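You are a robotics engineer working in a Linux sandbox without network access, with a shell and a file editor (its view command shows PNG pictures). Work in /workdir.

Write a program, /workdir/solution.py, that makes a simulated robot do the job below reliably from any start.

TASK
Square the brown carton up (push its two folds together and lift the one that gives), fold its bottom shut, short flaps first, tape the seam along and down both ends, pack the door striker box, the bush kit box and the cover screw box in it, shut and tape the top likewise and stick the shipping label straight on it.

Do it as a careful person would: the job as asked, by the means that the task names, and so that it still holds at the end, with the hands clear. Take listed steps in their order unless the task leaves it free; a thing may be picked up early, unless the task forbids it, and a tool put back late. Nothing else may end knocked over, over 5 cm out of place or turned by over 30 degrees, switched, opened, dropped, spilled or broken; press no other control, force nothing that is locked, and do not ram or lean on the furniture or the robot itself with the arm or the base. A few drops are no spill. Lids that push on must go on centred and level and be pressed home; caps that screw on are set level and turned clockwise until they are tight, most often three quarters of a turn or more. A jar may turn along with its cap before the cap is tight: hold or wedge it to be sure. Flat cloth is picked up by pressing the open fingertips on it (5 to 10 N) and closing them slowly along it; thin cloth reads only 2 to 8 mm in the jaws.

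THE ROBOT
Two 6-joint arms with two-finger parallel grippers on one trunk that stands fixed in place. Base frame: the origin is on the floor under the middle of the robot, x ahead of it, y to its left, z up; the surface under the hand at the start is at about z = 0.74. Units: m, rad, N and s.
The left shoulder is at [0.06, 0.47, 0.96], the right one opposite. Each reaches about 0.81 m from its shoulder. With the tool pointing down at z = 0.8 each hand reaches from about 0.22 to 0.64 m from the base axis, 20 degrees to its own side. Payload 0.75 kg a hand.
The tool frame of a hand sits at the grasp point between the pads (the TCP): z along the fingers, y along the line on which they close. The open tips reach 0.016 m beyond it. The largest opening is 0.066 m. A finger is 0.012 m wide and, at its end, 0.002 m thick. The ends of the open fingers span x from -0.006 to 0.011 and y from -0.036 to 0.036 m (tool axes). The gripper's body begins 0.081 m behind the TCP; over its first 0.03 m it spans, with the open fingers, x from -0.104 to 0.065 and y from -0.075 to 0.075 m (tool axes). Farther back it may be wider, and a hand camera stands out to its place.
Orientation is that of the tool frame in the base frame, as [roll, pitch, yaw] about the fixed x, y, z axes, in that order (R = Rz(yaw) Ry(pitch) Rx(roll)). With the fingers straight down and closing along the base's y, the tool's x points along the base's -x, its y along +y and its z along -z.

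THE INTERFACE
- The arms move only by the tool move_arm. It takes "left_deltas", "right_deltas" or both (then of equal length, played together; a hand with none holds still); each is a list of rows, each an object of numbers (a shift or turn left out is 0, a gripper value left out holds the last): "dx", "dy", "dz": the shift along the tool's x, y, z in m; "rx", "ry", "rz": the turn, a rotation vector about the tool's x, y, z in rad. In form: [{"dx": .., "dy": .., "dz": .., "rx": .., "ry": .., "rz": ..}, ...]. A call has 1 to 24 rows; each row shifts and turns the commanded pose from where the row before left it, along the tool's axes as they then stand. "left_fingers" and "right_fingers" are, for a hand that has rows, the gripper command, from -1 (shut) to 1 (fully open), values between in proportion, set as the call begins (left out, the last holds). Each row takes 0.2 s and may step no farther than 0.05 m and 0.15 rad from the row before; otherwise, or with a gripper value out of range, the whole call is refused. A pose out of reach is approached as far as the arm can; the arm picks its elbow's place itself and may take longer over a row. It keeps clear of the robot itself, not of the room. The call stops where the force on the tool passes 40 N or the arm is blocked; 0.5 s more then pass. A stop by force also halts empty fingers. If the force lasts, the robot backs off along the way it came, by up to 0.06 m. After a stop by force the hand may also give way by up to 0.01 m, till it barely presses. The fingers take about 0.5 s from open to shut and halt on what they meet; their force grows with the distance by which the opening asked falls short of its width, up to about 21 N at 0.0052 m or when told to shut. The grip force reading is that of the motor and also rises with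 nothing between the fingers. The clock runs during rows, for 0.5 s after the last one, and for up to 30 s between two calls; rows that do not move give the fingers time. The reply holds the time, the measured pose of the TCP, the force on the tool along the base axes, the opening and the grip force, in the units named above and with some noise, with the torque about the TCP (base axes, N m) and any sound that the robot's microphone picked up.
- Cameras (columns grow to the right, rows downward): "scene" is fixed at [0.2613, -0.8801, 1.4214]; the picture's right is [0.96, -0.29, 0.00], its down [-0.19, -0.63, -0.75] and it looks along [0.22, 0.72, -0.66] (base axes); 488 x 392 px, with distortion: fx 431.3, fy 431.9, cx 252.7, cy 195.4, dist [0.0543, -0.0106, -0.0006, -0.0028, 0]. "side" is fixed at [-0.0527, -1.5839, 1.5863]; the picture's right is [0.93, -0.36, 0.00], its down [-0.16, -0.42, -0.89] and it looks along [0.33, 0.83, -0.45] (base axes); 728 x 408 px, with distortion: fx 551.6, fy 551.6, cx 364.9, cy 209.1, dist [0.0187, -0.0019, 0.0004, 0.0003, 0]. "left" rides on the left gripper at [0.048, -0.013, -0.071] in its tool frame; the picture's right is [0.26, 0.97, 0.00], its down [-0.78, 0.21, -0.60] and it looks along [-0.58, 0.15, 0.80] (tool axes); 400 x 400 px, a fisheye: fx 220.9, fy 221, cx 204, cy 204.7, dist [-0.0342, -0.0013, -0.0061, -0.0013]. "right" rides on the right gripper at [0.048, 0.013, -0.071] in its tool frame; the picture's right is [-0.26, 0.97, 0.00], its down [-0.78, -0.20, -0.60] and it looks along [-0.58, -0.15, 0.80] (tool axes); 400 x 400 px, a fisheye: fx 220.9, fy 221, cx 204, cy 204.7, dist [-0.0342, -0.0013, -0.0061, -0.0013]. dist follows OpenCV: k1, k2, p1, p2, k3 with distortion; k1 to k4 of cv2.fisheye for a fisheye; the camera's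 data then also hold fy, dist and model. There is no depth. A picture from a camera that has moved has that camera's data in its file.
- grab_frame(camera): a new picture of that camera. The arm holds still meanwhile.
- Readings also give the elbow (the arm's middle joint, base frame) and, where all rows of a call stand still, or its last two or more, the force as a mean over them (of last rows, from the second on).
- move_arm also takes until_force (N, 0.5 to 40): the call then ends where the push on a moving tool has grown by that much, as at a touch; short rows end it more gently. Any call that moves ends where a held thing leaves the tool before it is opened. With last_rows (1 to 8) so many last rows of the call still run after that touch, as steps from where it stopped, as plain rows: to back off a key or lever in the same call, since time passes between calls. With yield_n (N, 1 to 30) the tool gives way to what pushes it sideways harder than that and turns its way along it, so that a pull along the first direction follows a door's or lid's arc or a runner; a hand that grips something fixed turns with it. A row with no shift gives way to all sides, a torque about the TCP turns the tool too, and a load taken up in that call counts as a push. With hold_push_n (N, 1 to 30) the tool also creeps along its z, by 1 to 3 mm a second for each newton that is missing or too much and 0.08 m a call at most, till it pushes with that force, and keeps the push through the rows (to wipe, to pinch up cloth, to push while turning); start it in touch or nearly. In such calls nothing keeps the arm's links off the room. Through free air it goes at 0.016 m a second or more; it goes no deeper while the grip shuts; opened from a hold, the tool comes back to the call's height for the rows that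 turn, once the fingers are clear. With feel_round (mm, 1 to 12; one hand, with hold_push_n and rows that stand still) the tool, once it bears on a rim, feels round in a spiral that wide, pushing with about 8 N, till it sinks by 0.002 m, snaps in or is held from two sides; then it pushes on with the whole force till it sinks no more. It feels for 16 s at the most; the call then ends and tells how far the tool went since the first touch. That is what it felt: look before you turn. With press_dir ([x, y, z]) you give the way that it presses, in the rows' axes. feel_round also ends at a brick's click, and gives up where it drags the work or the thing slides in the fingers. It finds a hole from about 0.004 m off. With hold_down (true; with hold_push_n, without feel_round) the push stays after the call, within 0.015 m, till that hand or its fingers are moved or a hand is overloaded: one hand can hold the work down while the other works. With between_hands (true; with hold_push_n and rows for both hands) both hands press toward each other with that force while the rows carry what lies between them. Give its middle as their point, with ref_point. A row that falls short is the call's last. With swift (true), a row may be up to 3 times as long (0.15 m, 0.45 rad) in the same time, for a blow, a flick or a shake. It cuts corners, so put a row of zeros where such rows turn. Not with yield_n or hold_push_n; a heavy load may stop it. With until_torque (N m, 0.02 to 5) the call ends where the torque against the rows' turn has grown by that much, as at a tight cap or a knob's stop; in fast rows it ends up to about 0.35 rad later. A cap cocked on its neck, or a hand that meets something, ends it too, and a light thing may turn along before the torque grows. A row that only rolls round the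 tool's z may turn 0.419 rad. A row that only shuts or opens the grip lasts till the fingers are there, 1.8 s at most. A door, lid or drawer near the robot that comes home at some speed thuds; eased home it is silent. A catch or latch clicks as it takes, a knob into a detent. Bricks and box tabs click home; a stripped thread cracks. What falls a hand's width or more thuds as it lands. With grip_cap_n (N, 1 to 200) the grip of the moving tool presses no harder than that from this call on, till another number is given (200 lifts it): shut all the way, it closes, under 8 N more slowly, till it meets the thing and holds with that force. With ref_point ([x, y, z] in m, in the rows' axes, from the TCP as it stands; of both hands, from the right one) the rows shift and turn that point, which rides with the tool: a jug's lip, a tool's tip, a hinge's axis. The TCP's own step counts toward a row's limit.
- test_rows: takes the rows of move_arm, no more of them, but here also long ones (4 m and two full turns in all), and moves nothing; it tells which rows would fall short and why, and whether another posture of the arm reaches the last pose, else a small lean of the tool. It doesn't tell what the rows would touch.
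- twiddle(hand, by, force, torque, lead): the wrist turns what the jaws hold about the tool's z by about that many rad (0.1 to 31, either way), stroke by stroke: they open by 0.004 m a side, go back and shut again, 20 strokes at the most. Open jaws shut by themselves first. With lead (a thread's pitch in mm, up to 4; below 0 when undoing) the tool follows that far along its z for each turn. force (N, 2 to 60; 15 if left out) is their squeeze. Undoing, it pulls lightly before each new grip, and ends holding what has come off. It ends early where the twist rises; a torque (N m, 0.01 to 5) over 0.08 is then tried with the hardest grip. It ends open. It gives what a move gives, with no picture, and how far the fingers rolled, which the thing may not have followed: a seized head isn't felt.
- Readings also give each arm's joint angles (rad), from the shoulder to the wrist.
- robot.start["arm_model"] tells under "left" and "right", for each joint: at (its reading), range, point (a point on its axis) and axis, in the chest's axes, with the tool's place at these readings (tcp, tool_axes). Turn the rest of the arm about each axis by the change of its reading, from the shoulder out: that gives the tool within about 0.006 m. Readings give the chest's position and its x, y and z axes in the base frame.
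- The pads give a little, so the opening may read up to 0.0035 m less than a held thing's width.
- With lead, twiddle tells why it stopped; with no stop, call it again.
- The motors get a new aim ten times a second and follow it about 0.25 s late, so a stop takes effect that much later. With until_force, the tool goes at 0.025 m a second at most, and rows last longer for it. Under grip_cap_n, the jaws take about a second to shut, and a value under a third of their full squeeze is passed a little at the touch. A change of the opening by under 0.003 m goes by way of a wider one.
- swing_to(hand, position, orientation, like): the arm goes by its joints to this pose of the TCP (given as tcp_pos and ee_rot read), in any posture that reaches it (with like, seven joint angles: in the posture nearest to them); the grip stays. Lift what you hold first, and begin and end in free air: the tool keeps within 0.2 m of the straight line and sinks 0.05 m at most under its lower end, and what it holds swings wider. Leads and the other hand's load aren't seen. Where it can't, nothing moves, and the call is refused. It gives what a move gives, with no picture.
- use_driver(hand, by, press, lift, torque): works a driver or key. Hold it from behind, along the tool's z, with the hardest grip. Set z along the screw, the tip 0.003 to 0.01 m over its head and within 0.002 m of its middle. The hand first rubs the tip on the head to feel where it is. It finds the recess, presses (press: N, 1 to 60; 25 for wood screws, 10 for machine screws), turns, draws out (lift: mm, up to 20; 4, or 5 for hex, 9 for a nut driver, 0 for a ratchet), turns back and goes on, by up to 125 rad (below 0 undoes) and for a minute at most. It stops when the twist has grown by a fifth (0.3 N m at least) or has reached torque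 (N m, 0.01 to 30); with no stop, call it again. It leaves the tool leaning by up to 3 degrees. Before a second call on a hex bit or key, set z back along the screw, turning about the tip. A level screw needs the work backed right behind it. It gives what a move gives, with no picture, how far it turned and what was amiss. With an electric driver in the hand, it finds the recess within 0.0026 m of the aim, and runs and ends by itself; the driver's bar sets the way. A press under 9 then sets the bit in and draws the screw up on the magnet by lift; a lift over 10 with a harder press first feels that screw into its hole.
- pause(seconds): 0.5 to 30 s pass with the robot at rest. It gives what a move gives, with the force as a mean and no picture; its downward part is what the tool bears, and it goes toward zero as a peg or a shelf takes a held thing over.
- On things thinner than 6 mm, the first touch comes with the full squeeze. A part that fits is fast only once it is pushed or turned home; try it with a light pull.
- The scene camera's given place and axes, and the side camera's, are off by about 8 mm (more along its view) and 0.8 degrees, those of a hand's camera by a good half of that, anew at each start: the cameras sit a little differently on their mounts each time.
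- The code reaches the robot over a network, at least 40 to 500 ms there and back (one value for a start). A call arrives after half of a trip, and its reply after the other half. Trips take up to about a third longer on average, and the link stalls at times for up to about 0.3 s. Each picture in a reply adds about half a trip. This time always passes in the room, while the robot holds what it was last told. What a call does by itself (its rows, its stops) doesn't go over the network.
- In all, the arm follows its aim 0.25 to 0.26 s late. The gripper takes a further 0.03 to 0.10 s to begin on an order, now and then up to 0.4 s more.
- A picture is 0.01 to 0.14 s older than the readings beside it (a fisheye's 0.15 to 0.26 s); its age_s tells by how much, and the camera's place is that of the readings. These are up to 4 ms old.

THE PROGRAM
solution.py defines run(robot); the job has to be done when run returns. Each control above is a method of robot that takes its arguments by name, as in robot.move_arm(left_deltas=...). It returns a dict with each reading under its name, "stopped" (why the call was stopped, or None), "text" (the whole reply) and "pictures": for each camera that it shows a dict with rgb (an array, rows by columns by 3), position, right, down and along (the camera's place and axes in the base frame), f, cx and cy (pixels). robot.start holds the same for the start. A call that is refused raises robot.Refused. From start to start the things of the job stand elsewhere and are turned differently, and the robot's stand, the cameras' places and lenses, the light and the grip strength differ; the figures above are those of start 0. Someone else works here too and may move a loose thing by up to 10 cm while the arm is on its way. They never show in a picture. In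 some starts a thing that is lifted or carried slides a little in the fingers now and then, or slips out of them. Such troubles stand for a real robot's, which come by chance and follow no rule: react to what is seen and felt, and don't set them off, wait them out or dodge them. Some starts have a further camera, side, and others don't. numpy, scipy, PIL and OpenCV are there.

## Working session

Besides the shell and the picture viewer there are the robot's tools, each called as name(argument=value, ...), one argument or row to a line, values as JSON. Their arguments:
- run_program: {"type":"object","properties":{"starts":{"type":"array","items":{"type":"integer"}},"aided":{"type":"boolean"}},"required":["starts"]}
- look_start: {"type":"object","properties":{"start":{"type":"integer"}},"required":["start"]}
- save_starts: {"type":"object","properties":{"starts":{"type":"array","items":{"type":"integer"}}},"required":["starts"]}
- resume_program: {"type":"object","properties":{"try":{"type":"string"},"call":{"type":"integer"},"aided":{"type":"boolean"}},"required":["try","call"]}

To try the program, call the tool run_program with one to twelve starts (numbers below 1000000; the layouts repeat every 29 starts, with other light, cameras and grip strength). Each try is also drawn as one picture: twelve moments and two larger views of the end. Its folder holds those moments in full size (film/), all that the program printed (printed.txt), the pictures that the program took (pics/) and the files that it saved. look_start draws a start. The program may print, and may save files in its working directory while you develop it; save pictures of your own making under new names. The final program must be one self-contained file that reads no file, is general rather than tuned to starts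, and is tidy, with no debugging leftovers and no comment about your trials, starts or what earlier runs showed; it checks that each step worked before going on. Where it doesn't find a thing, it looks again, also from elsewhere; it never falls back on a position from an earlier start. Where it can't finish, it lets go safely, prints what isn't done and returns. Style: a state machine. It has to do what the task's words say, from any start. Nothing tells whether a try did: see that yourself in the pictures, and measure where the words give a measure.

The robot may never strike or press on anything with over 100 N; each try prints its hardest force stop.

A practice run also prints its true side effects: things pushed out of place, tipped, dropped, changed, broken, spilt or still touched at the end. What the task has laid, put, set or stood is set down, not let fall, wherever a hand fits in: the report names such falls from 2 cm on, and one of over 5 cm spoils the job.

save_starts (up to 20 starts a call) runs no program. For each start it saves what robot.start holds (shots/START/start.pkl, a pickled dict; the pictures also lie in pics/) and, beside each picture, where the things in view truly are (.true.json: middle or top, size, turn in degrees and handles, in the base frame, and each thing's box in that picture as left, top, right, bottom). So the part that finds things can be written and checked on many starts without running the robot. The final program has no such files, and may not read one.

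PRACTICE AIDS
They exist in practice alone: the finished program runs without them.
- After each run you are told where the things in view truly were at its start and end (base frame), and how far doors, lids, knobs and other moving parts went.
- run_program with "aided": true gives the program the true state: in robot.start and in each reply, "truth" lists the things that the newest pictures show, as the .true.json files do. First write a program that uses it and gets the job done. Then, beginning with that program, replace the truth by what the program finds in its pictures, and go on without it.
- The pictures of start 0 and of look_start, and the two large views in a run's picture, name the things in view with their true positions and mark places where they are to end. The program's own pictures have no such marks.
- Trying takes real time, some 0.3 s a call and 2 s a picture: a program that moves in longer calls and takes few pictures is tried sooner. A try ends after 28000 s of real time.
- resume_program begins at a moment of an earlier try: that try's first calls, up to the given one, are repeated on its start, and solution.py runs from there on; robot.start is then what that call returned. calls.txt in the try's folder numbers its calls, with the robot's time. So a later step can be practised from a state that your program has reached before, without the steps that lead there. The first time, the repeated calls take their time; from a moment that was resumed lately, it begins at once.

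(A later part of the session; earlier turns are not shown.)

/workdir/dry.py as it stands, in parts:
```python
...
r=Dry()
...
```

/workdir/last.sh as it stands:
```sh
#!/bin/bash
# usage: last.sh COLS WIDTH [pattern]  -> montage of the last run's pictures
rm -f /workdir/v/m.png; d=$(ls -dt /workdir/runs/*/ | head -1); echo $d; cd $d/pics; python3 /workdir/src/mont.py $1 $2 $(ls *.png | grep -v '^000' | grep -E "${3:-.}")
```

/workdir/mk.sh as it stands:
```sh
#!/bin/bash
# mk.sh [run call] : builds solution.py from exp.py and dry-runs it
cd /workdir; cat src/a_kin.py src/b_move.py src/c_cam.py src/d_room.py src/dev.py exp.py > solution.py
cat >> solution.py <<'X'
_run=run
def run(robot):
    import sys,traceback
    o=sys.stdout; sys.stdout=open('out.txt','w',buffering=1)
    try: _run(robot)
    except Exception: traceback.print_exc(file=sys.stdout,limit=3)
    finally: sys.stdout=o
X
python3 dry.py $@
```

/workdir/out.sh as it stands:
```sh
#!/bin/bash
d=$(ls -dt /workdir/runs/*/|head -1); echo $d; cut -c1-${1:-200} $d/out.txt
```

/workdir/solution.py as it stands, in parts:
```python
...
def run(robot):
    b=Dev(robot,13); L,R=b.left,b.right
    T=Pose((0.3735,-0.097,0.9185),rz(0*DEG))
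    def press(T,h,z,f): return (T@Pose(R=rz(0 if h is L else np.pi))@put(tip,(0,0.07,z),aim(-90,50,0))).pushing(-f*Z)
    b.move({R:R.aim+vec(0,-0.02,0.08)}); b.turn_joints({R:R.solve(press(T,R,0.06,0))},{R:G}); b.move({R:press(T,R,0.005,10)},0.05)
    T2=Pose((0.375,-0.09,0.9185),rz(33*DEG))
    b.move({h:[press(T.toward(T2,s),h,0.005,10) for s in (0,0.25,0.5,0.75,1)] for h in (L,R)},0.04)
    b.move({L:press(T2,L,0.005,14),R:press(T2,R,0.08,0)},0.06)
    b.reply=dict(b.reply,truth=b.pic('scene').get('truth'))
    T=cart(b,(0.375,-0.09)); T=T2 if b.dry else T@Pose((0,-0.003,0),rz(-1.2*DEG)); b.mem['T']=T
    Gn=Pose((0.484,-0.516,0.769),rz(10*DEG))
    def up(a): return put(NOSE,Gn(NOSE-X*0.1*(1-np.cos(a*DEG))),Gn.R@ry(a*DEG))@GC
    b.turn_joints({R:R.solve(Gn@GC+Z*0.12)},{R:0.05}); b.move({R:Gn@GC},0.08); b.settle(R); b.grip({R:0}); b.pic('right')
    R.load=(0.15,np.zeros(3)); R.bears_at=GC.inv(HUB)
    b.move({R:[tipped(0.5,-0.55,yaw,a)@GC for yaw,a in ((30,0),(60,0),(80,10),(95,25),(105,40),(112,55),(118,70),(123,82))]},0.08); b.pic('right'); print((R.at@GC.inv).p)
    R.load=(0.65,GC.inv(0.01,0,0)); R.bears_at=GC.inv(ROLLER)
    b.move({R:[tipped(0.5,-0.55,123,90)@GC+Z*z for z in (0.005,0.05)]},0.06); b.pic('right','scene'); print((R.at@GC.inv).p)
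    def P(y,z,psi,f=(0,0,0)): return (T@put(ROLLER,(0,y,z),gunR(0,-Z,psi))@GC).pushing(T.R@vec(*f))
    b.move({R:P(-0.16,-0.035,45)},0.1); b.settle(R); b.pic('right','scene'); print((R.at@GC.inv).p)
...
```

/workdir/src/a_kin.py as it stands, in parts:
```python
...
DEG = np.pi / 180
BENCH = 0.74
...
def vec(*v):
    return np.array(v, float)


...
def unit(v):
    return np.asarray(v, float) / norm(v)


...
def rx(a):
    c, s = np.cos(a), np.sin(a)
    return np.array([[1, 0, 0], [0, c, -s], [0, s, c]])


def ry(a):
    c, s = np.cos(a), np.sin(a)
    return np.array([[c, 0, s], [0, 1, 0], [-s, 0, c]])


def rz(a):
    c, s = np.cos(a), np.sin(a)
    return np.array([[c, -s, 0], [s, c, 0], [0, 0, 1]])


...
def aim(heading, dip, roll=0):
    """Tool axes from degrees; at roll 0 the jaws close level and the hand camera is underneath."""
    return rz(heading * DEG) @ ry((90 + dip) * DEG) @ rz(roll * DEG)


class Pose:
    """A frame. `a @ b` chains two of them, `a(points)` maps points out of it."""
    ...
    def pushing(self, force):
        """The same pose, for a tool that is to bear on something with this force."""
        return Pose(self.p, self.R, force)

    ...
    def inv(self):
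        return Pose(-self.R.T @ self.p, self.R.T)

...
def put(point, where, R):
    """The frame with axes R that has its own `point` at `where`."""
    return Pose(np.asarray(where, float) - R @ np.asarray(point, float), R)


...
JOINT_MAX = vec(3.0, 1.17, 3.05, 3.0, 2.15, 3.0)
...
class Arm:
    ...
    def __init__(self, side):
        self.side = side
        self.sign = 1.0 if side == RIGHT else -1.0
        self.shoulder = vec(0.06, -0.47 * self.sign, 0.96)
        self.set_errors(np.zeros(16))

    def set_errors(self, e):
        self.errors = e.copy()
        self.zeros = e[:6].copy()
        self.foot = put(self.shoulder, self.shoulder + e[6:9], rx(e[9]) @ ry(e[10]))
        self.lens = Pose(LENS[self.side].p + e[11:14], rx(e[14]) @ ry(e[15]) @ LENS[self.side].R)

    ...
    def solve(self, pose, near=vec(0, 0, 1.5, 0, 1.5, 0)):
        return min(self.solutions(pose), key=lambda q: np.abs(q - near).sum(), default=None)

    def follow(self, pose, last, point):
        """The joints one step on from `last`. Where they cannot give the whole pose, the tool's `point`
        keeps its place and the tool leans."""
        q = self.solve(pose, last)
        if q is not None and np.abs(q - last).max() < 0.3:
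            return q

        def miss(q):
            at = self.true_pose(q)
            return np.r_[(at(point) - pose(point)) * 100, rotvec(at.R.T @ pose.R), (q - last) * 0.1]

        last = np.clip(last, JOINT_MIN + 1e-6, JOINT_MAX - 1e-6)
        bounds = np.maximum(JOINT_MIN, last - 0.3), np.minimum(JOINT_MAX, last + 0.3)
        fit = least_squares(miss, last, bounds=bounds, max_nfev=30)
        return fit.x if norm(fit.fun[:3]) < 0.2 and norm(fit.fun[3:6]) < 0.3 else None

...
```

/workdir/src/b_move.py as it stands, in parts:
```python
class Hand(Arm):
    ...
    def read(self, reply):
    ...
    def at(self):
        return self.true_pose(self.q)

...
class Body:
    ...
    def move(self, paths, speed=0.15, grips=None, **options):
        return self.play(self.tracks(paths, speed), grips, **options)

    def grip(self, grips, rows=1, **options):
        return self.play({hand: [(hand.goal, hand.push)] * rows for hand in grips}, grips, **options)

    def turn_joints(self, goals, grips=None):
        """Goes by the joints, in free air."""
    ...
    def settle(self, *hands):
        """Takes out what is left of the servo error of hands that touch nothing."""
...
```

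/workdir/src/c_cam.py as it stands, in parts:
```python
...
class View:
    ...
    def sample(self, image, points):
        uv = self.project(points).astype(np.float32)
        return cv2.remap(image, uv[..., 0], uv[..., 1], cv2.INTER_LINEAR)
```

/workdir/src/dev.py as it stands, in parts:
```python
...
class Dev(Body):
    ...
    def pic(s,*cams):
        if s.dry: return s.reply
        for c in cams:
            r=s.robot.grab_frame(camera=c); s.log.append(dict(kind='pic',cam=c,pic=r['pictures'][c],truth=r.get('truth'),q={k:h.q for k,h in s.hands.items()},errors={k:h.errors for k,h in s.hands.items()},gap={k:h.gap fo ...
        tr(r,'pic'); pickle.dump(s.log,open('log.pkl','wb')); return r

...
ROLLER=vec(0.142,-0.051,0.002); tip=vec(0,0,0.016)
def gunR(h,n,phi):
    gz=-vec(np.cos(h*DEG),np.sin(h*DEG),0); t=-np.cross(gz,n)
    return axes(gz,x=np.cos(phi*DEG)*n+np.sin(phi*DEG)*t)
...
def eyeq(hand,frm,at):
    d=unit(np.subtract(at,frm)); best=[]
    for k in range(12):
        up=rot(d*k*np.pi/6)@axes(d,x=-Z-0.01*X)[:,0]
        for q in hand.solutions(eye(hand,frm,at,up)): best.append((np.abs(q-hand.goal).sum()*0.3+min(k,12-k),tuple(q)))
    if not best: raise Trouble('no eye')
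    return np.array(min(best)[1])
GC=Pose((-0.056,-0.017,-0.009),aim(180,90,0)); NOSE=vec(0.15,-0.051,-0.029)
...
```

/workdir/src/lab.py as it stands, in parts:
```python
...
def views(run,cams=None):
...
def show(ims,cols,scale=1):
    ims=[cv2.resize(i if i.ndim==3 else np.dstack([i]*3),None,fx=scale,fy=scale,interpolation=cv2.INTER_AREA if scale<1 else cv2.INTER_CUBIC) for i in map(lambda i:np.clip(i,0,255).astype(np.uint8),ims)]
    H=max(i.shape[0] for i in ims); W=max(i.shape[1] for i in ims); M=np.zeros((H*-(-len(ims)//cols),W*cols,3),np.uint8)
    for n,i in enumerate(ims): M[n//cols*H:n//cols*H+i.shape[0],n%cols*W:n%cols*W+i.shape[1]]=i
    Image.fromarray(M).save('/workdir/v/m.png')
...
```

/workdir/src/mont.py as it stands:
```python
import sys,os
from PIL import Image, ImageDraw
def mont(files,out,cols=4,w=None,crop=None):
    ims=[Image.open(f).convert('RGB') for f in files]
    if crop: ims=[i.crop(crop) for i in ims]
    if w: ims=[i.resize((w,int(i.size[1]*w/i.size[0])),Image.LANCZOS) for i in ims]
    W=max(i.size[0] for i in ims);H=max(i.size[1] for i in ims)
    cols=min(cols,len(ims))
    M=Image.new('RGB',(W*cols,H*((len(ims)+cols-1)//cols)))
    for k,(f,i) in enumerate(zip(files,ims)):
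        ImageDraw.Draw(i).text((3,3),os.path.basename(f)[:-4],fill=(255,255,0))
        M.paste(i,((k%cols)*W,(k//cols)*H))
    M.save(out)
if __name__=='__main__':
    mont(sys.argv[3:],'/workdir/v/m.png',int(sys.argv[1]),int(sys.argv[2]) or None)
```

```bash
cd /workdir; ./out.sh 150; ./last.sh 4 330 
```

```text
/workdir/runs/057_start13/
r 248.9 r2 [ 0.356 -0.329  1.069] e [-2.  2.  4.] [-0. -1.  0.] F [ 0.  1. -3.] g9.0 
r 252.0 r5 [ 0.374 -0.177  0.991] e [-1. -1. -0.] [-0.  0. -0.] F [-0.  0. -3.] g65.5 
r 253.8 r8 [ 0.374 -0.177  0.936] e [-1. -1.  2.] [-0.  0.  0.] F [-2. -6. 17.] g65.5 
l 257.0 r13 [ 0.331 -0.023  0.936] e [12. 10. -0.] [1. 0. 1.] F [ 6. -1.  4.] g65.5 
r 257.0 r13 [ 0.419 -0.157  0.936] e [-2.  0.  2.] [-0.  0. -0.] F [-8. -3. 10.] g65.9 
l 259.0 r16 [ 0.331 -0.023  0.936] e [7. 7. 2.] [ 0. -0.  1.] F [4. 0. 9.] g65.9 
r 259.0 r16 [ 0.419 -0.157  1.011] e [-1.  1. -1.] [-0.  0.  0.] F [-0.  2. -3.] g65.5 
   T pic carton [0.305, -0.126, 0.866] y-60 t90 bbf=85.2 btf=-1.1 fbf=87.2 ftf=3.4 lbf=89.6 lw=88.3 rbf=89.5 rw=88.3
   cart [0.372, -0.088, 0.911] -60.0
r 264.6 r25 [ 0.432 -0.542  0.88 ] e [ 41. 148.  39.] [ 12. -12. 111.] F [ 5.  1. -1.] g49.5 
r 268.2 r30 [ 0.432 -0.542  0.88 ] e [0. 1. 1.] [-0.  0.  0.] F [ 5. -0. -1.] g49.5 
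r 270.5 r33 [ 0.432 -0.542  0.76 ] e [-0.  1.  1.] [-0. -0.  0.] F [2. 0. 1.] g49.5 
r 271.5 r34 [ 0.432 -0.542  0.76 ] e [-1.  1.  0.] [-0.  0.  0.] F [-2.  0.  3.] g21.8 
   T pic carton [0.305, -0.126, 0.866] y-60 t90 bbf=85.2 btf=-1.3 fbf=87.1 ftf=3.8 lbf=89.6 lw=88.2 rbf=89.5 gun [0.484, -0.515, 0.769] y9 t0
r 277.3 r47 [ 0.55  -0.605  0.848] e [  2. -13. -20.] [ -6.  30. -17.] F [ 2. -1.  2.] g21.8 
r 279.4 r51 [ 0.55  -0.605  0.848] e [-1. -2.  4.] [ 0. -0. -0.] F [-4.  3.  5.] g21.8 
   T pic carton [0.304, -0.126, 0.866] y-60 t90 bbf=85.2 btf=-1.3 fbf=87 ftf=4 lbf=89.6 lw=88.2 rbf=89.5 gun [0.51, -0.575, 0.818] y127 t79
[ 0.51410908 -0.57268561  0.81789178]
r 281.3 r55 [ 0.546 -0.604  0.899] e [-1.  1.  0.] [-0. -0.  0.] F [ 3. -2. -9.] g21.8 
   T pic carton [0.304, -0.126, 0.866] y-60 t90 bbf=85.2 btf=-1.3 fbf=87 ftf=4 lbf=89.6 lw=88.2 rbf=89.5 gun [0.508, -0.572, 0.861] y128 t86
[ 0.51261047 -0.57013495  0.86221204]
r 284.8 r63 [ 0.539 -0.369  0.999] e [-1.  2.  0.] [-0. -0.  0.] F [ 5. -1. -8.] g21.8 
r 285.6 r64 [ 0.539 -0.369  0.999] e [-0. -0.  1.] [ 0. -0. -0.] F [ 4. -2. -6.] g21.8 
   T pic carton [0.304, -0.126, 0.866] y-60 t90 bbf=85.2 btf=-1.3 fbf=87 ftf=4.1 lbf=89.6 lw=88.2 rbf=89.5 gun [0.513, -0.351, 0.948] y125 t85
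[ 0.51825774 -0.34951585  0.94859822]
/workdir/runs/057_start13/
```

View /workdir/v/m.png

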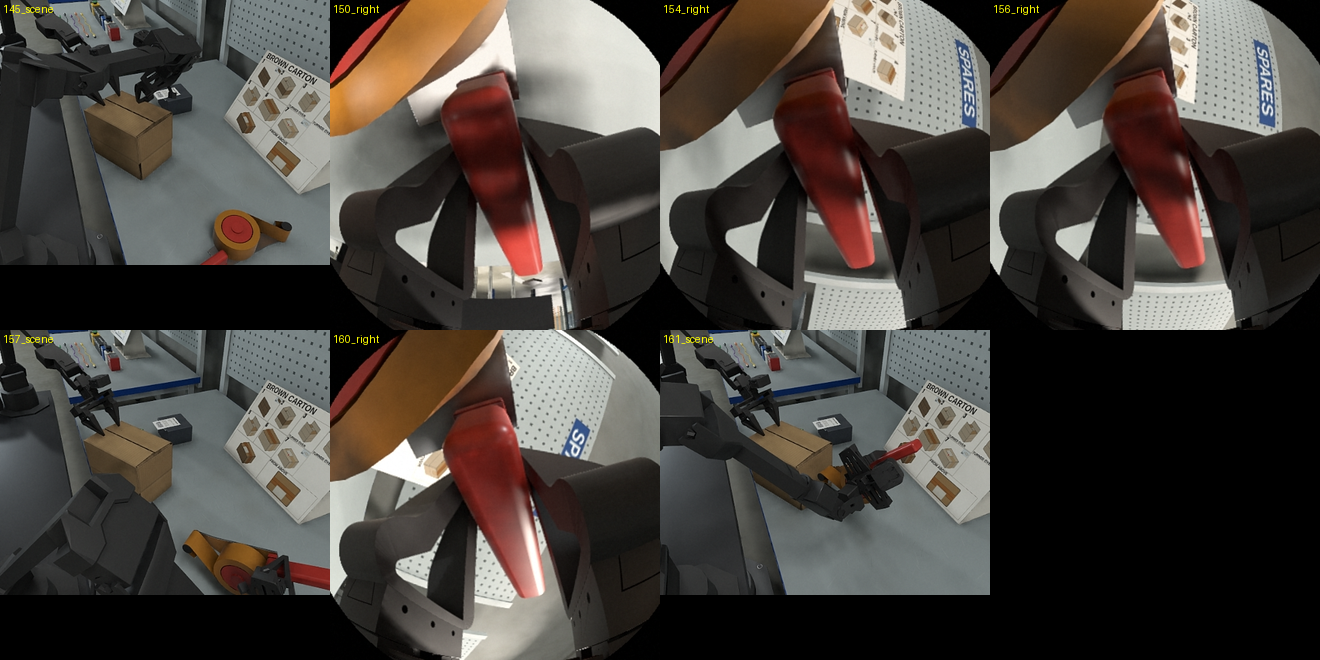

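```bash
cd /workdir; tail -3 runs/057_start13/calls.txt
cat > exp.py <<'X'
def run(robot):
    b=Dev(robot,13); L,R=b.left,b.right
    T=Pose((0.372,-0.090,0.9185),rz(29*DEG)); b.mem['T']=T
    H=Pose(GC.p,ry(6.5*DEG)@GC.R); R.load=(0.65,H.inv(0.01,0,0)); R.bears_at=H.inv(ROLLER); print((R.at@H.inv).p)
    def P(y,z,psi,f=(0,0,0)): return (T@put(ROLLER,(0,y,z),gunR(0,-Z,psi))@H).pushing(T.R@vec(*f))
    def rep(a): print('     ',a,(T.inv((R.at@H.inv)(ROLLER))*1e3).round(1))
    def rip(): return 'rip' in b.reply['text'].split('heard')[-1] and 'heard' in b.reply['text']
    psi=45
    b.move({R:[P(-0.15,-0.035,psi),P(-0.125,-0.035,psi)]},0.06)
    for f in (2,4,6,8,10):
        b.move({R:P(-0.125,-0.035,psi,(0,f,0))},0.04); rep((psi,f))
        if rip(): break
    b.move({R:P(-0.125,0.0,psi,(0,f,3))},0.03); rep('edge')
    b.move({R:[P(-0.126,0.018,30,(0,0,3)),P(-0.108,0.018,10,(0,0,2)),P(-0.105,0.0115,-10,(0,0,-10))]},0.04); rep('top')
    b.move({R:P(0.0,0.0115,-10,(0,3,-10))},0.04); rep('mid'); b.pic('scene')
    hold=T@put(tip,(0.055,0.03,0.001),aim(-150,45,0))
    b.move({L:L.aim.pushing((0,0,0))+Z*0.02},0.05); b.move({L:hold+Z*0.02},0.1,grips={L:0.003}); b.move({L:hold.pushing(-14*Z)},0.05)
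    b.move({R:P(0.108,0.0115,-20,(0,3,-10))},0.04); rep('end'); b.pic('scene')
    b.move({R:[P(0.116,0.0115,-40,(0,2,-4)),P(0.123,0.006,-55,(0,0,-4)),P(0.125,-0.005,-62,(0,-4,-3))]},0.03); rep(0); b.pic('scene')
    for z,psi in ((-0.02,-62),(-0.04,-62),(-0.065,-62),(-0.065,-50),(-0.065,-40),(-0.065,-30)):
        b.move({R:P(0.125,z,psi,(0,-6,-3))},0.03); rep((z,psi))
    b.move({R:[P(0.17,-0.05,-35),P(0.17,0.05,-5),P(0.05,0.06,0)]},0.08); b.pic('scene','side','right')
X
./mk.sh 057_start13 121 | tail -2
```

```text
121 285.6 s move_arm
122 285.8 s grab_frame
123 285.9 s grab_frame
      top [   0.  -105.    11.5]
DRY FAIL Trouble('the right hand cannot follow its path at [ 0.398 -0.109  1.13 ]') ["b.move({R:P(0.0,0.0115,-10,(0,3,-10))},0.04); rep('mid'); b.pic('scene')", 'return self.play(self.tracks(paths, speed), grips, **options)']
```

```bash
cd /workdir; python3 - <<'X'
s=open('/workdir/exp.py').read()
s=s.replace("    psi=45\n","""    psi=45
    via=Pose((0.58,-0.42,1.2),gunR(12,-Z,45)@GC.R)
    b.move({R:via}); b.turn_joints({R:R.solve(via,vec(0,0,1.5,0,-0.3,0))}); b.move({R:P(-0.17,-0.03,psi)})
""")
open('/workdir/exp.py','w').write(s)
X
./mk.sh 057_start13 121 | grep -v '^  ' | cut -c1-80 | (head -5; tail -2)
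```

```text
[ 0.51319976 -0.35336867  0.94956323]
r [ 0.58 -0.42  1.2 ] [ 0.02 -0.11  1.9   2.47  0.27 -1.66]
r [ 0.58 -0.42  1.2 ] [ 0.02 -0.11  1.9  -0.67 -0.31  1.48]
r [ 0.544 -0.377  1.004] [ 0.03  0.25  2.31 -0.41 -1.14  1.04]
r [ 0.522 -0.337  0.999] [ 0.17  0.23  2.37 -0.24 -1.15  0.94]
```

```bash
cd /workdir; ./mk.sh 057_start13 121 | tail -1
```

```text
DRY OK
```

resume_program(
  try="057_start13",
  call=121,
  aided=true,
)

```text
start 13: the program ran to its end; ended at 347 s after 32 calls; force stops 0; side effects: sp carton back bottom is still touched; sp carton front bottom is still touched; picture: runs/058_start13/film.png
truly, at the start (base frame, m): brown carton middle [0.44, -0.125, 0.742], turned -90.0 degrees; door striker box middle [0.323, 0.072, 0.761], turned -169.0 degrees; brown carton inside top [0.395, -0.125, 0.818], turned -90.0 degrees; bush kit box middle [0.507, 0.082, 0.758], turned -10.0 degrees; cover screw box middle [0.472, 0.201, 0.755], turned -42.0 degrees; shipping label middle [0.588, 0.13, 0.815], turned -90.0 degrees; brown carton left bottom flap middle [0.355, -0.09, 0.748], turned to 0.0 degrees (shut 90.0, open 0.0); brown carton front bottom flap middle [0.351, -0.125, 0.742], turned to 0.0 degrees (shut 90.0, open 0.0); brown carton left wall middle [0.44, -0.09, 0.748], turned to 2.0 degrees (shut 90.0, open 0.0); brown carton back bottom flap middle [0.351, -0.275, 0.751], turned to 0.0 degrees (shut 90.0, open 0.0); brown carton back wall middle [0.44, -0.275, 0.751], turned to 178.0 degrees (shut 90.0, open 0.0); brown carton right bottom flap middle [0.355, -0.31, 0.744], turned to -0.0 degrees (shut 90.0, open 0.0); brown carton left top flap middle [0.525, -0.09, 0.748], turned to 0.0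 degrees (shut 90.0, open 0.0); brown carton right wall middle [0.44, -0.31, 0.744], turned to 2.0 degrees (shut 90.0, open 0.0); brown carton front top flap middle [0.529, -0.125, 0.742], turned to 0.0 degrees (shut 90.0, open 0.0); brown carton back top flap middle [0.529, -0.275, 0.751], turned to 0.0 degrees (shut 90.0, open 0.0)
truly, at the end (base frame, m): brown carton middle [0.359, -0.111, 0.866], turned -80.0 degrees; door striker box middle [0.323, 0.072, 0.761], turned -169.0 degrees; bush kit box middle [0.507, 0.082, 0.758], turned -10.0 degrees; cover screw box middle [0.472, 0.201, 0.755], turned -42.0 degrees; shipping label middle [0.588, 0.13, 0.815], turned -90.0 degrees; brown carton left bottom flap middle [0.422, -0.028, 0.914], turned to 88.7 degrees (shut 90.0, open 0.0); brown carton front bottom flap middle [0.389, -0.106, 0.94], turned to 53.6 degrees (shut 90.0, open 0.0); brown carton back bottom flap middle [0.475, -0.096, 0.928], turned to 73.6 degrees (shut 90.0, open 0.0); brown carton left wall middle [0.417, 0.01, 0.866], turned to 87.9 degrees (shut 90.0, open 0.0); brown carton back wall middle [0.511, -0.09, 0.866], turned to 92.1 degrees (shut 90.0, open 0.0); brown carton right bottom flap middle [0.449, -0.173, 0.914], turned to 89.2 degrees (shut 90.0, open 0.0); brown carton left top flap middle [0.417, 0.01, 0.781], turned to 0.0 degrees (shut 90.0, open 0.0); brown carton front top flap middle [0.359, -0.111, 0.778], turned to 0.4 degrees (shut 90.0, open 0.0); brown carton right wall middle [0.454, -0.211, 0.866], turned to 87.9 degrees (shut 90.0, open 0.0); brown carton back top flap middle [0.51, -0.091, 0.778], turned to 2.0 degrees (shut 90.0, open 0.0); brown carton right top flap middle [0.453, -0.211, 0.782], turned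 to -0.0 degrees (shut 90.0, open 0.0)
truly, parts that move: brown carton left bottom flap turns from 90 (shut) to 0 (open) degrees: 0 at the start, 0 to 90 on the way, 88.7 at the end; brown carton front bottom flap turns from 90 (shut) to 0 (open) degrees: 0 at the start, 0 to 90.3 on the way, 53.6 at the end; brown carton left wall turns from 90 (shut) to 0 (open) degrees: 2 at the start, 2 to 88.5 on the way, 87.9 at the end; brown carton back bottom flap turns from 90 (shut) to 0 (open) degrees: 0 at the start, 0 to 90.3 on the way, 73.6 at the end; brown carton back wall turns from 90 (shut) to 0 (open) degrees: 178 at the start, 91.5 to 178 on the way, 92.1 at the end; brown carton right bottom flap turns from 90 (shut) to 0 (open) degrees: -0 at the start, -0 to 90 on the way, 89.2 at the end; brown carton left top flap turns from 90 (shut) to 0 (open) degrees: 0 at the start, 0 to 0 on the way, 0 at the end; brown carton right wall turns from 90 (shut) to 0 (open) degrees: 2 at the start, 2 to 88.5 on the way, 87.9 at the end
```

```bash
cd /workdir; ./out.sh 150; ./last.sh 3 440 
```

```text
/workdir/runs/058_start13/
[ 0.51303316 -0.35345314  0.94956072]
r 288.0 r3 [ 0.58 -0.42  1.2 ] e [ 1. -0. -1.] [ 0.  0. -0.] F [ 1. -1. -7.] g21.8 
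r 292.0 r9 [ 0.58 -0.42  1.2 ] e [-2.  2. 10.] [ 0. -1.  0.] F [ 1. -1. -3.] g0.0 ['heard: thud']
r 293.0 r10 [ 0.544 -0.377  1.004] e [ 36. -39. 195.] [ -2.   4. -12.] F [-0. -1. -3.] g0.0 ['stopped in row 2 (right hand): the held thing left the t
r 297.8 r14 [ 0.522 -0.337  0.999] e [ 0. -3.  7.] [ 0. -1. -0.] F [ 4. -0. -2.] g0.0 
r 298.7 r16 [ 0.522 -0.337  0.999] e [-0.  1.  7.] [ 0. -1. -0.] F [ 4.  1. -2.] g0.0 
      (45, 2) [   2.2 -124.7  -29.1]
r 299.5 r17 [ 0.522 -0.337  0.999] e [-2.  6.  7.] [ 0. -1.  1.] F [ 3.  0. -2.] g0.0 
      (45, 4) [   0.9 -120.2  -29.7]
r 300.4 r18 [ 0.522 -0.337  0.999] e [-4. 10.  8.] [ 0. -1.  1.] F [ 4.  1. -0.] g0.0 
      (45, 6) [   0.1 -116.   -29.4]
r 301.2 r18 [ 0.522 -0.337  0.999] e [-5. 14.  7.] [ 0. -1.  2.] F [ 3.  0. -2.] g0.0 
      (45, 8) [  -1.2 -111.2  -29.3]
r 302.0 r19 [ 0.522 -0.337  0.999] e [-7. 18.  7.] [ 0. -1.  3.] F [ 2. -0. -2.] g0.0 
      (45, 10) [  -2.7 -107.9  -29.8]
r 303.8 r22 [ 0.522 -0.337  1.034] e [-8. 20.  9.] [ 1. -1.  3.] F [-1. -0. -4.] g0.0 
      edge [  -2.  -103.9    8.9]
r 309.2 r28 [ 0.432 -0.176  1.131] e [ 21. -37.  -2.] [ 9.  5. -0.] F [-4. -2. -1.] g0.0 
r 310.9 r30 [ 0.432 -0.176  1.131] e [ 2. -1. -8.] [-1.  1. -0.] F [-3. -3.  0.] g0.0 
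      top [  -2.8 -108.     4.1]
r 314.3 r35 [ 0.381 -0.084  1.131] e [-3.  4. -9.] [-1.  1.  0.] F [-1. -5. -1.] g0.0 
      mid [-5.2  3.6  3.2]
   T pic carton [0.305, -0.127, 0.866] y-60 t90 bbf=77 btf=-1 fbf=80.8 ftf=3.2 lbf=89.4 lw=87.8 rbf=89.3 rw=87.8
l 315.5 r37 [ 0.331 -0.023  0.956] e [ 8.  1. 15.] [-2. -1.  0.] F [ 1. -1. -3.] g65.9 
l 318.1 r41 [ 0.411 -0.027  0.951] e [ 8.  1. 21.] [-2. -2.  0.] F [-8.  6. -0.] g3.5 
l 319.1 r42 [ 0.411 -0.027  0.931] e [ 8.  1. 18.] [-2. -1.  1.] F [ 2. -1. 12.] g1.6 
r 323.3 r47 [0.312 0.041 1.128] e [-5.  3. -8.] [-1.  1.  1.] F [-1. -6. -1.] g0.0 
      end [ -4.9 112.1   3.5]
   T pic carton [0.358, -0.111, 0.866] y-80 t90 bbf=72.6 btf=1.9 fbf=54 lbf=88.7 lw=87.9 rbf=89.2 rw=87.9
r 329.0 r54 [0.244 0.164 1.036] e [ 13. -18.  32.] [ 6.  3. -1.] F [-0. -6. -1.] g0.0 
r 330.8 r56 [0.244 0.164 1.036] e [15. -6.  2.] [-0. -0. -2.] F [ 1. -8.  2.] g0.0 
      0 [  5.7 112.3  -2.1]
   T pic carton [0.358, -0.111, 0.866] y-80 t90 bbf=72.8 btf=2 fbf=54 lbf=88.7 lw=87.9 rbf=89.2 rw=87.9
r 332.2 r58 [0.244 0.164 1.021] e [15. -5.  2.] [-0. -1. -2.] F [-0.  0.  2.] g0.0 
      (-0.02, -62) [  6.  112.  -16.3]
r 333.6 r60 [0.244 0.164 1.001] e [15. -6.  3.] [-0. -1. -2.] F [-0.  2.  2.] g0.0 
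      (-0.04, -62) [  6.3 111.7 -35.6]
r 335.2 r62 [0.244 0.164 0.976] e [15. -6.  3.] [-0. -1. -2.] F [0. 2. 2.] g0.0 
      (-0.065, -62) [  6.3 111.5 -60.4]
r 337.2 r64 [0.258 0.138 1.007] e [19. -7. -1.] [-1. -1. -2.] F [ 1.  7. -2.] g0.0 
      (-0.065, -50) [  9.2 107.5 -63.8]
r 339.0 r67 [0.272 0.113 1.027] e [18. -8. -1.] [-1. -1. -2.] F [ 0.  7. -2.] g0.0 
      (-0.065, -40) [  9.1 107.3 -64.3]
r 340.9 r68 [0.287 0.085 1.042] e [17. -8. -0.] [-1. -1. -2.] F [ 0.  7. -2.] g0.0 
      (-0.065, -30) [  9.4 106.  -63.4]
r 346.1 r73 [ 0.374 -0.071  1.176] e [ 0. -1.  8.] [ 0. -1. -1.] F [1. 5. 1.] g0.0 
   T pic carton [0.359, -0.111, 0.866] y-80 t90 bbf=73.6 btf=2 fbf=53.6 lbf=88.7 lw=87.9 rbf=89.2 rw=87.9
/workdir/runs/058_start13/
```

View /workdir/v/m.png

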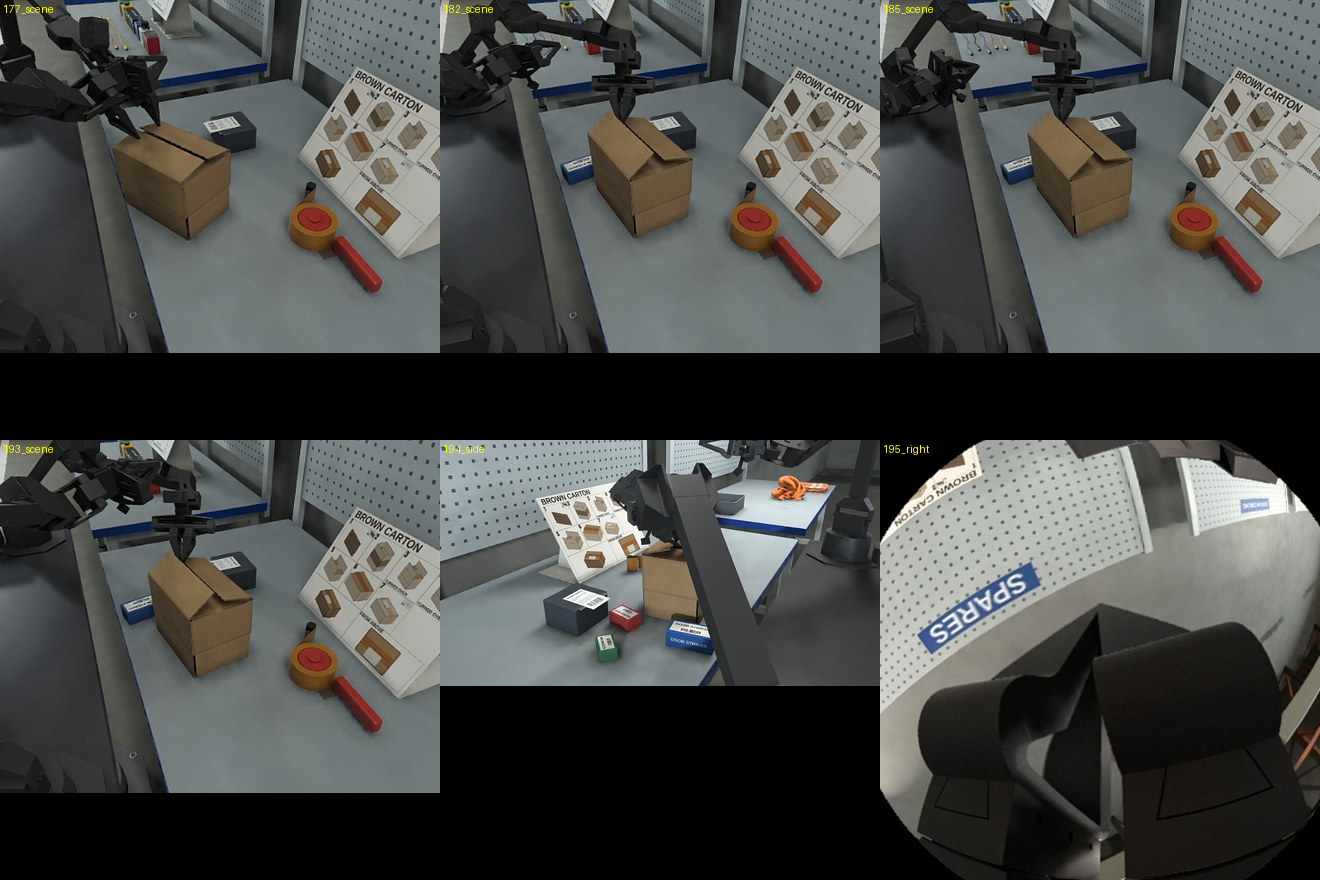

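```bash
cd /workdir
sed -n 103,112p runs/057_start13/calls.txt | tr '\n' ';'; cp exp.py exp_stroke.py
cat > exp.py <<'X'
def run(robot):
    b=Dev(robot,13); L,R=b.left,b.right; b.verbose=False
    Gn=Pose((0.484,-0.516,0.769),rz(10*DEG))
    for frm,at in (((0.0,0,0.26),(0.0,0,0)),((-0.05,0.04,0.16),(-0.03,0.02,0)),((0.12,0.0,0.16),(0.1,0,0)),((0.0,-0.13,0.16),(0.02,-0.02,0)),((-0.05,0.13,0.14),(0.02,0,0)),((-0.12,-0.02,0.15),(-0.08,-0.017,0))):
        b.turn_joints({R:eyeq(R,Gn(frm),Gn(at))}); b.settle(R); b.pic('right')
X
./mk.sh 057_start13 107 | tail -1
```

```text
103 248.9 s move_arm;104 252.0 s move_arm;105 253.8 s move_arm;106 257.0 s move_arm;107 259.0 s move_arm;108 259.1 s grab_frame;109 264.6 s move_arm;110 268.2 s move_arm;111 270.5 s move_arm;112 271.5 s move_arm;DRY OK
```

resume_program(
  try="057_start13",
  call=107,
  aided=true,
)

```text
start 13: the program ran to its end; ended at 291 s after 19 calls; force stops 0; side effects: sp carton back bottom is still touched; sp carton front bottom is still touched; picture: runs/059_start13/film.png
truly, at the start (base frame, m): brown carton middle [0.44, -0.125, 0.742], turned -90.0 degrees; door striker box middle [0.323, 0.072, 0.761], turned -169.0 degrees; brown carton inside top [0.395, -0.125, 0.818], turned -90.0 degrees; bush kit box middle [0.507, 0.082, 0.758], turned -10.0 degrees; cover screw box middle [0.472, 0.201, 0.755], turned -42.0 degrees; shipping label middle [0.588, 0.13, 0.815], turned -90.0 degrees; brown carton left bottom flap middle [0.355, -0.09, 0.748], turned to 0.0 degrees (shut 90.0, open 0.0); brown carton front bottom flap middle [0.351, -0.125, 0.742], turned to 0.0 degrees (shut 90.0, open 0.0); brown carton left wall middle [0.44, -0.09, 0.748], turned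 to 2.0 degrees (shut 90.0, open 0.0); brown carton back bottom flap middle [0.351, -0.275, 0.751], turned to 0.0 degrees (shut 90.0, open 0.0); brown carton back wall middle [0.44, -0.275, 0.751], turned to 178.0 degrees (shut 90.0, open 0.0); brown carton right bottom flap middle [0.355, -0.31, 0.744], turned to -0.0 degrees (shut 90.0, open 0.0); brown carton left top flap middle [0.525, -0.09, 0.748], turned to 0.0 degrees (shut 90.0, open 0.0); brown carton right wall middle [0.44, -0.31, 0.744], turned to 2.0 degrees (shut 90.0, open 0.0); brown carton front top flap middle [0.529, -0.125, 0.742], turned to 0.0 degrees (shut 90.0, open 0.0); brown carton back top flap middle [0.529, -0.275, 0.751], turned to 0.0 degrees (shut 90.0, open 0.0)
truly, at the end (base frame, m): brown carton middle [0.304, -0.126, 0.866], turned -60.0 degrees; door striker box middle [0.323, 0.072, 0.761], turned -169.0 degrees; brown carton inside top [0.371, -0.088, 0.911], turned -60.0 degrees; bush kit box middle [0.507, 0.082, 0.758], turned -10.0 degrees; cover screw box middle [0.472, 0.201, 0.755], turned -42.0 degrees; shipping label middle [0.588, 0.13, 0.815], turned -90.0 degrees; brown carton left bottom flap middle [0.334, -0.027, 0.913], turned to 89.6 degrees (shut 90.0, open 0.0); brown carton left wall middle [0.316, 0.007, 0.866], turned to 88.1 degrees (shut 90.0, open 0.0); brown carton front bottom flap middle [0.337, -0.107, 0.919], turned to 87.0 degrees (shut 90.0, open 0.0); brown carton back bottom flap middle [0.407, -0.073, 0.92], turned to 85.2 degrees (shut 90.0, open 0.0); red tape gun middle [0.484, -0.516, 0.769], turned 10.0 degrees; brown carton back wall middle [0.44, -0.054, 0.866], turned to 91.9 degrees (shut 90.0, open 0.0); brown carton right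 bottom flap middle [0.409, -0.153, 0.914], turned to 89.5 degrees (shut 90.0, open 0.0); brown carton left top flap middle [0.316, 0.007, 0.781], turned to 0.0 degrees (shut 90.0, open 0.0); brown carton front top flap middle [0.306, -0.125, 0.778], turned to 4.2 degrees (shut 90.0, open 0.0); brown carton back top flap middle [0.44, -0.053, 0.778], turned to -1.3 degrees (shut 90.0, open 0.0)
truly, parts that move: brown carton left bottom flap turns from 90 (shut) to 0 (open) degrees: 0 at the start, 0 to 90 on the way, 89.6 at the end; brown carton front bottom flap turns from 90 (shut) to 0 (open) degrees: 0 at the start, 0 to 90.3 on the way, 87 at the end; brown carton left wall turns from 90 (shut) to 0 (open) degrees: 2 at the start, 2 to 88.5 on the way, 88.1 at the end; brown carton back bottom flap turns from 90 (shut) to 0 (open) degrees: 0 at the start, 0 to 90.3 on the way, 85.2 at the end; brown carton back wall turns from 90 (shut) to 0 (open) degrees: 178 at the start, 91.5 to 178 on the way, 91.9 at the end; brown carton right bottom flap turns from 90 (shut) to 0 (open) degrees: -0 at the start, -0 to 90 on the way, 89.5 at the end; brown carton left top flap turns from 90 (shut) to 0 (open) degrees: 0 at the start, 0 to 0 on the way, 0 at the end; brown carton right wall turns from 90 (shut) to 0 (open) degrees: 2 at the start, 2 to 88.5 on the way, 88.3 at the end
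```

```bash
cd /workdir; cat > /tmp/a.py <<'X'
exec(open('/workdir/src/lab.py').read())
V=views('059'); Gn=Pose((0.484,-0.516,0.769),rz(10*DEG))
ims=[]
xs=np.arange(-0.17,0.17,0.0005); ys=np.arange(0.09,-0.09,-0.0005)
for v,z in ((V[1],-0.027),(V[2],0.025),(V[5],0.016),(V[4],-0.027),(V[0],0.025),(V[3],-0.027)):
    P=np.stack([*np.meshgrid(xs,ys),np.full((len(ys),len(xs)),z)],-1)
    im=v.sample(v.rgb,Gn(P)).copy()
    for x in np.arange(-0.16,0.17,0.02):
        for y in np.arange(-0.08,0.09,0.02):
            cv2.circle(im,(int(round((x+0.17)/0.0005)),int(round((0.09-y)/0.0005))),3 if abs(x)+abs(y)<1e-6 else 1,(0,255,0),-1)
    ims.append(im)
show(ims,2)
X
python3 /tmp/a.py
```

```text
(no output)
```

View /workdir/v/m.png

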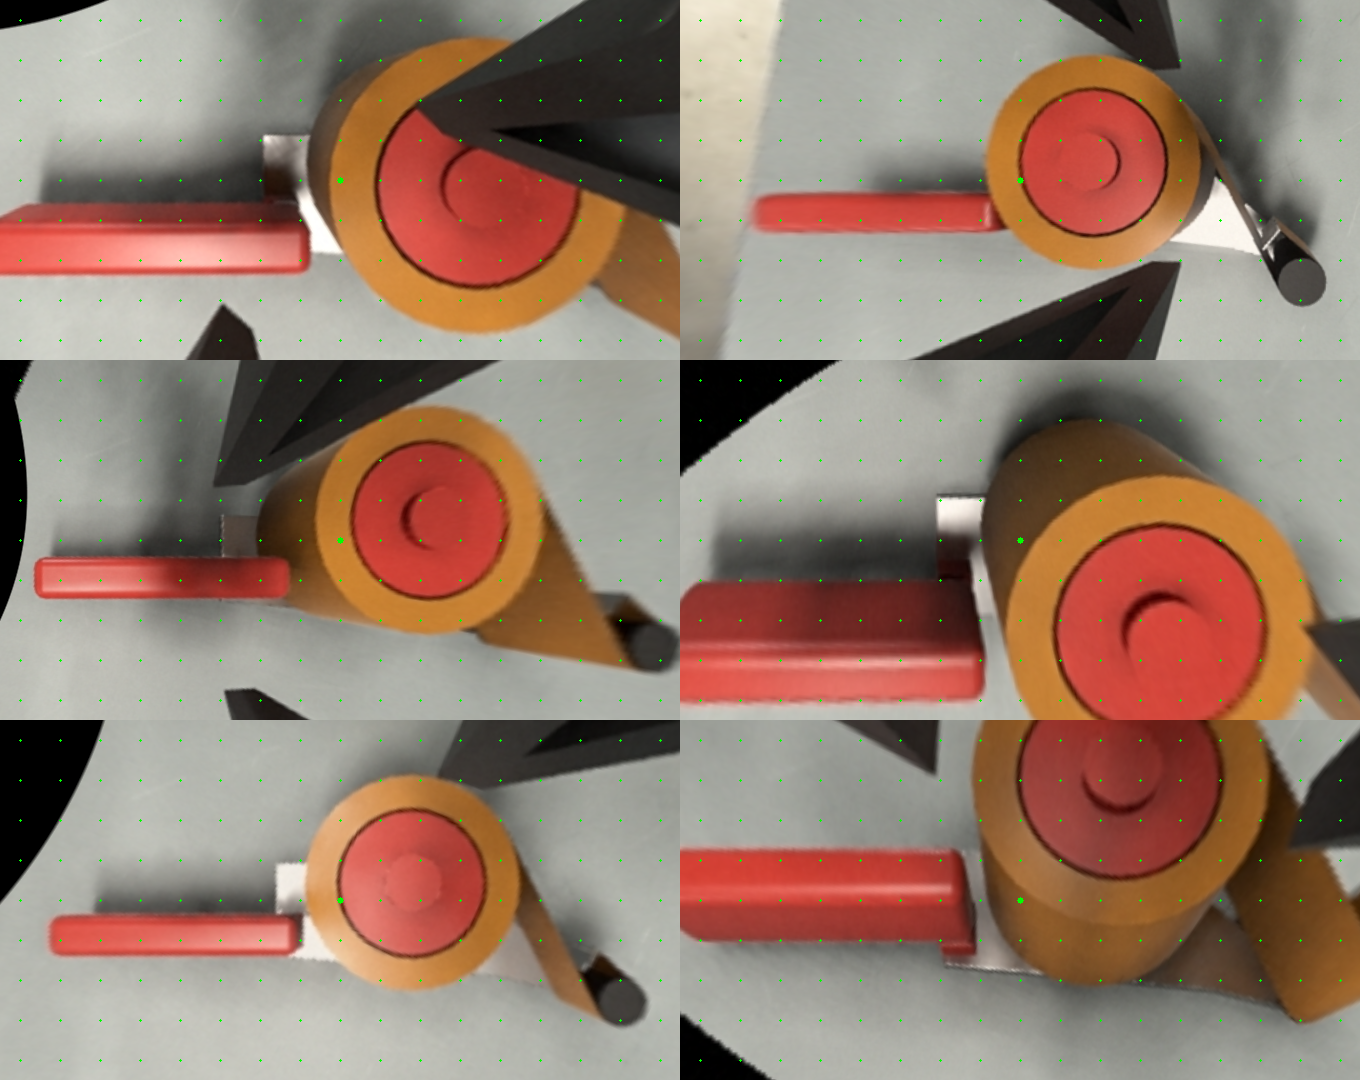

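```bash
cd /workdir
cat >> src/dev.py <<'X'
HUB=vec(0.036,0.009,0); GC=Pose((-0.054,-0.018,-0.009),aim(180,90,0)); ROLLER=vec(0.141,-0.051,0.001)
def tipped(lying,a):
    R=lying.R@ry(a*DEG/4)@rx(-a*DEG)
    rim=HUB+vec(0,0,-0.024)+0.053*unit(vec(np.sin(a*DEG/4),np.sin(a*DEG)+1e-6,0))
    p=put(rim,lying(rim),R)
    return p+Z*(BENCH-p(np.array([rim,(-0.04,0.022,-0.029),(0.05,0.04,-0.029),(0.15,-0.05,-0.029)]))[:,2].min())
X
python3 - <<'X'
s=open('/workdir/exp_stroke.py').read()
i=s.index("    H=Pose"); j=s.index("    def P(y")
s=s[:i]+'''    Gn=Pose((0.484,-0.516,0.769),rz(10*DEG)); H=GC
    b.turn_joints({R:R.solve(Gn@GC+Z*0.12)},{R:0.05}); b.move({R:Gn@GC},0.08); b.settle(R); b.grip({R:0}); b.pic('right')
    ly=put(GC.p,R.shoulder*(1,1,0)+rz(-10*DEG)@vec(0.47,0,0.76),rz(80*DEG))
    R.load=(0.2,np.zeros(3)); R.bears_at=GC.inv(HUB)
    b.move({R:ly@GC},0.08); b.move({R:[tipped(ly,a)@GC for a in range(10,91,10)]},0.08); b.pic('right'); print((R.at@GC.inv).p)
    R.load=(0.65,GC.inv(0.01,0,0)); R.bears_at=GC.inv(ROLLER)
    b.move({R:R.aim+Z*0.03},0.06); b.pic('right'); print((R.at@GC.inv).p)
'''+s[j:]
s=s.replace("    for f in (2,","    b.pic('right'); print((R.at@GC.inv).p)\n    if R.gap<0.01 and not b.dry: return\n    for f in (2,")
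open('/workdir/exp.py','w').write(s)
X
./mk.sh 057_start13 107 | grep -v '^  ' | cut -c1-80 > /tmp/o; head -9 /tmp/o; tail -2 /tmp/o
```

```text
r [ 0.434 -0.543  0.88 ] [-0.21  0.22  1.92  0.03  0.98  2.78]
r [ 0.434 -0.543  0.88 ] [-0.21  0.22  1.92  0.03  0.98  2.78]
r [ 0.434 -0.543  0.76 ] [-0.21  0.49  2.    0.03  0.63  2.78]
r [ 0.434 -0.543  0.76 ] [-0.21  0.49  2.    0.03  0.63  2.78]
r [ 0.523 -0.552  0.76 ] [-0.19  0.69  1.59  0.03  0.84  1.58]
DRY FAIL Trouble('the right hand cannot follow its path at [ 0.481 -0.524  0.835
r [ 0.523 -0.552  0.76 ] [-0.19  0.69  1.59  0.03  0.84  1.58]
DRY FAIL Trouble('the right hand cannot follow its path at [ 0.481 -0.524  0.835
```

```bash
cd /workdir; python3 - <<'X'
s=open('/workdir/src/a_kin.py').read()
s=s.replace("""        self.set_errors(np.zeros(16))
""","""        self.stride = np.full(6, 0.3)
        self.set_errors(np.zeros(16))
""",1)
s=s.replace("np.abs(q - last).max() < 0.3:","(np.abs(q - last) < self.stride).all():")
s=s.replace("last - 0.3), np.minimum(JOINT_MAX, last + 0.3)","last - self.stride), np.minimum(JOINT_MAX, last + self.stride)")
open('/workdir/src/a_kin.py','w').write(s)
s=open('/workdir/exp.py').read()
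s=s.replace("b.move({R:[tipped(ly,a)@GC for a in range(10,91,10)]},0.08);","R.stride[3]=0.01; b.move({R:[tipped(ly,a)@GC for a in range(10,91,10)]},0.08); R.stride[3]=0.3;").replace("rz(80*DEG)","rz(82*DEG)")
open('/workdir/exp.py','w').write(s)
X
./mk.sh 057_start13 107 | grep -v '^  ' | cut -c1-80 > /tmp/o; sed -n 5,12p /tmp/o; tail -2 /tmp/o
```

```text
r [ 0.523 -0.552  0.76 ] [-0.19  0.69  1.59  0.03  0.84  1.55]
r [ 0.441 -0.502  0.852] [-0.06  0.71  2.64  0.09 -1.78  1.21]
[ 0.43591774 -0.45801079  0.81507369]
r [ 0.441 -0.502  0.882] [-0.06  0.55  2.69  0.09 -1.67  1.2 ]
[ 0.43591774 -0.45801079  0.84507369]
r [ 0.58 -0.42  1.2 ] [ 0.02 -0.11  1.9  -0.67 -0.31  1.48]
r [ 0.58 -0.42  1.2 ] [ 0.02 -0.11  1.9  -0.67 -0.31  1.48]
r [ 0.541 -0.375  1.003] [-0.02  0.21  2.28 -0.59 -1.05  1.16]
r [ 0.373 -0.07   1.173] [ 1.16 -0.05  1.93  1.22 -0.74 -1.07]
DRY OK
```

```bash
cd /workdir; python3 - <<'X'
s=open('/workdir/exp.py').read()
s=s.replace("rz(-10*DEG)@vec(0.47,0,0.76),rz(82*DEG)","rz(-15*DEG)@vec(0.53,0,0.76),rz(77*DEG)")
s='\n'.join(l for l in s.split('\n') if 'via' not in l)
s=s.replace("b.move({R:[P(-0.15,-0.035,psi),","b.move({R:[P(-0.19,-0.035,psi),P(-0.15,-0.035,psi),")
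open('/workdir/exp.py','w').write(s)
X
./mk.sh 057_start13 107 | grep -v '^  ' | cut -c1-80 > /tmp/o; sed -n 5,11p /tmp/o; tail -1 /tmp/o
```

```text
r [ 0.572 -0.607  0.76 ] [-0.27  0.86  1.24  0.03  1.01  1.55]
r [ 0.493 -0.55   0.852] [-0.18  0.7   2.45  0.07 -1.61  1.2 ]
[ 0.49267908 -0.50623079  0.81501258]
r [ 0.493 -0.55   0.882] [-0.18  0.57  2.49  0.07 -1.52  1.2 ]
[ 0.49267908 -0.50623079  0.84501258]
r [ 0.52  -0.335  0.998] [ 0.12  0.18  2.36 -0.41 -1.04  1.04]
r [ 0.52  -0.335  0.998] [ 0.12  0.18  2.36 -0.41 -1.04  1.04]
DRY OK
```

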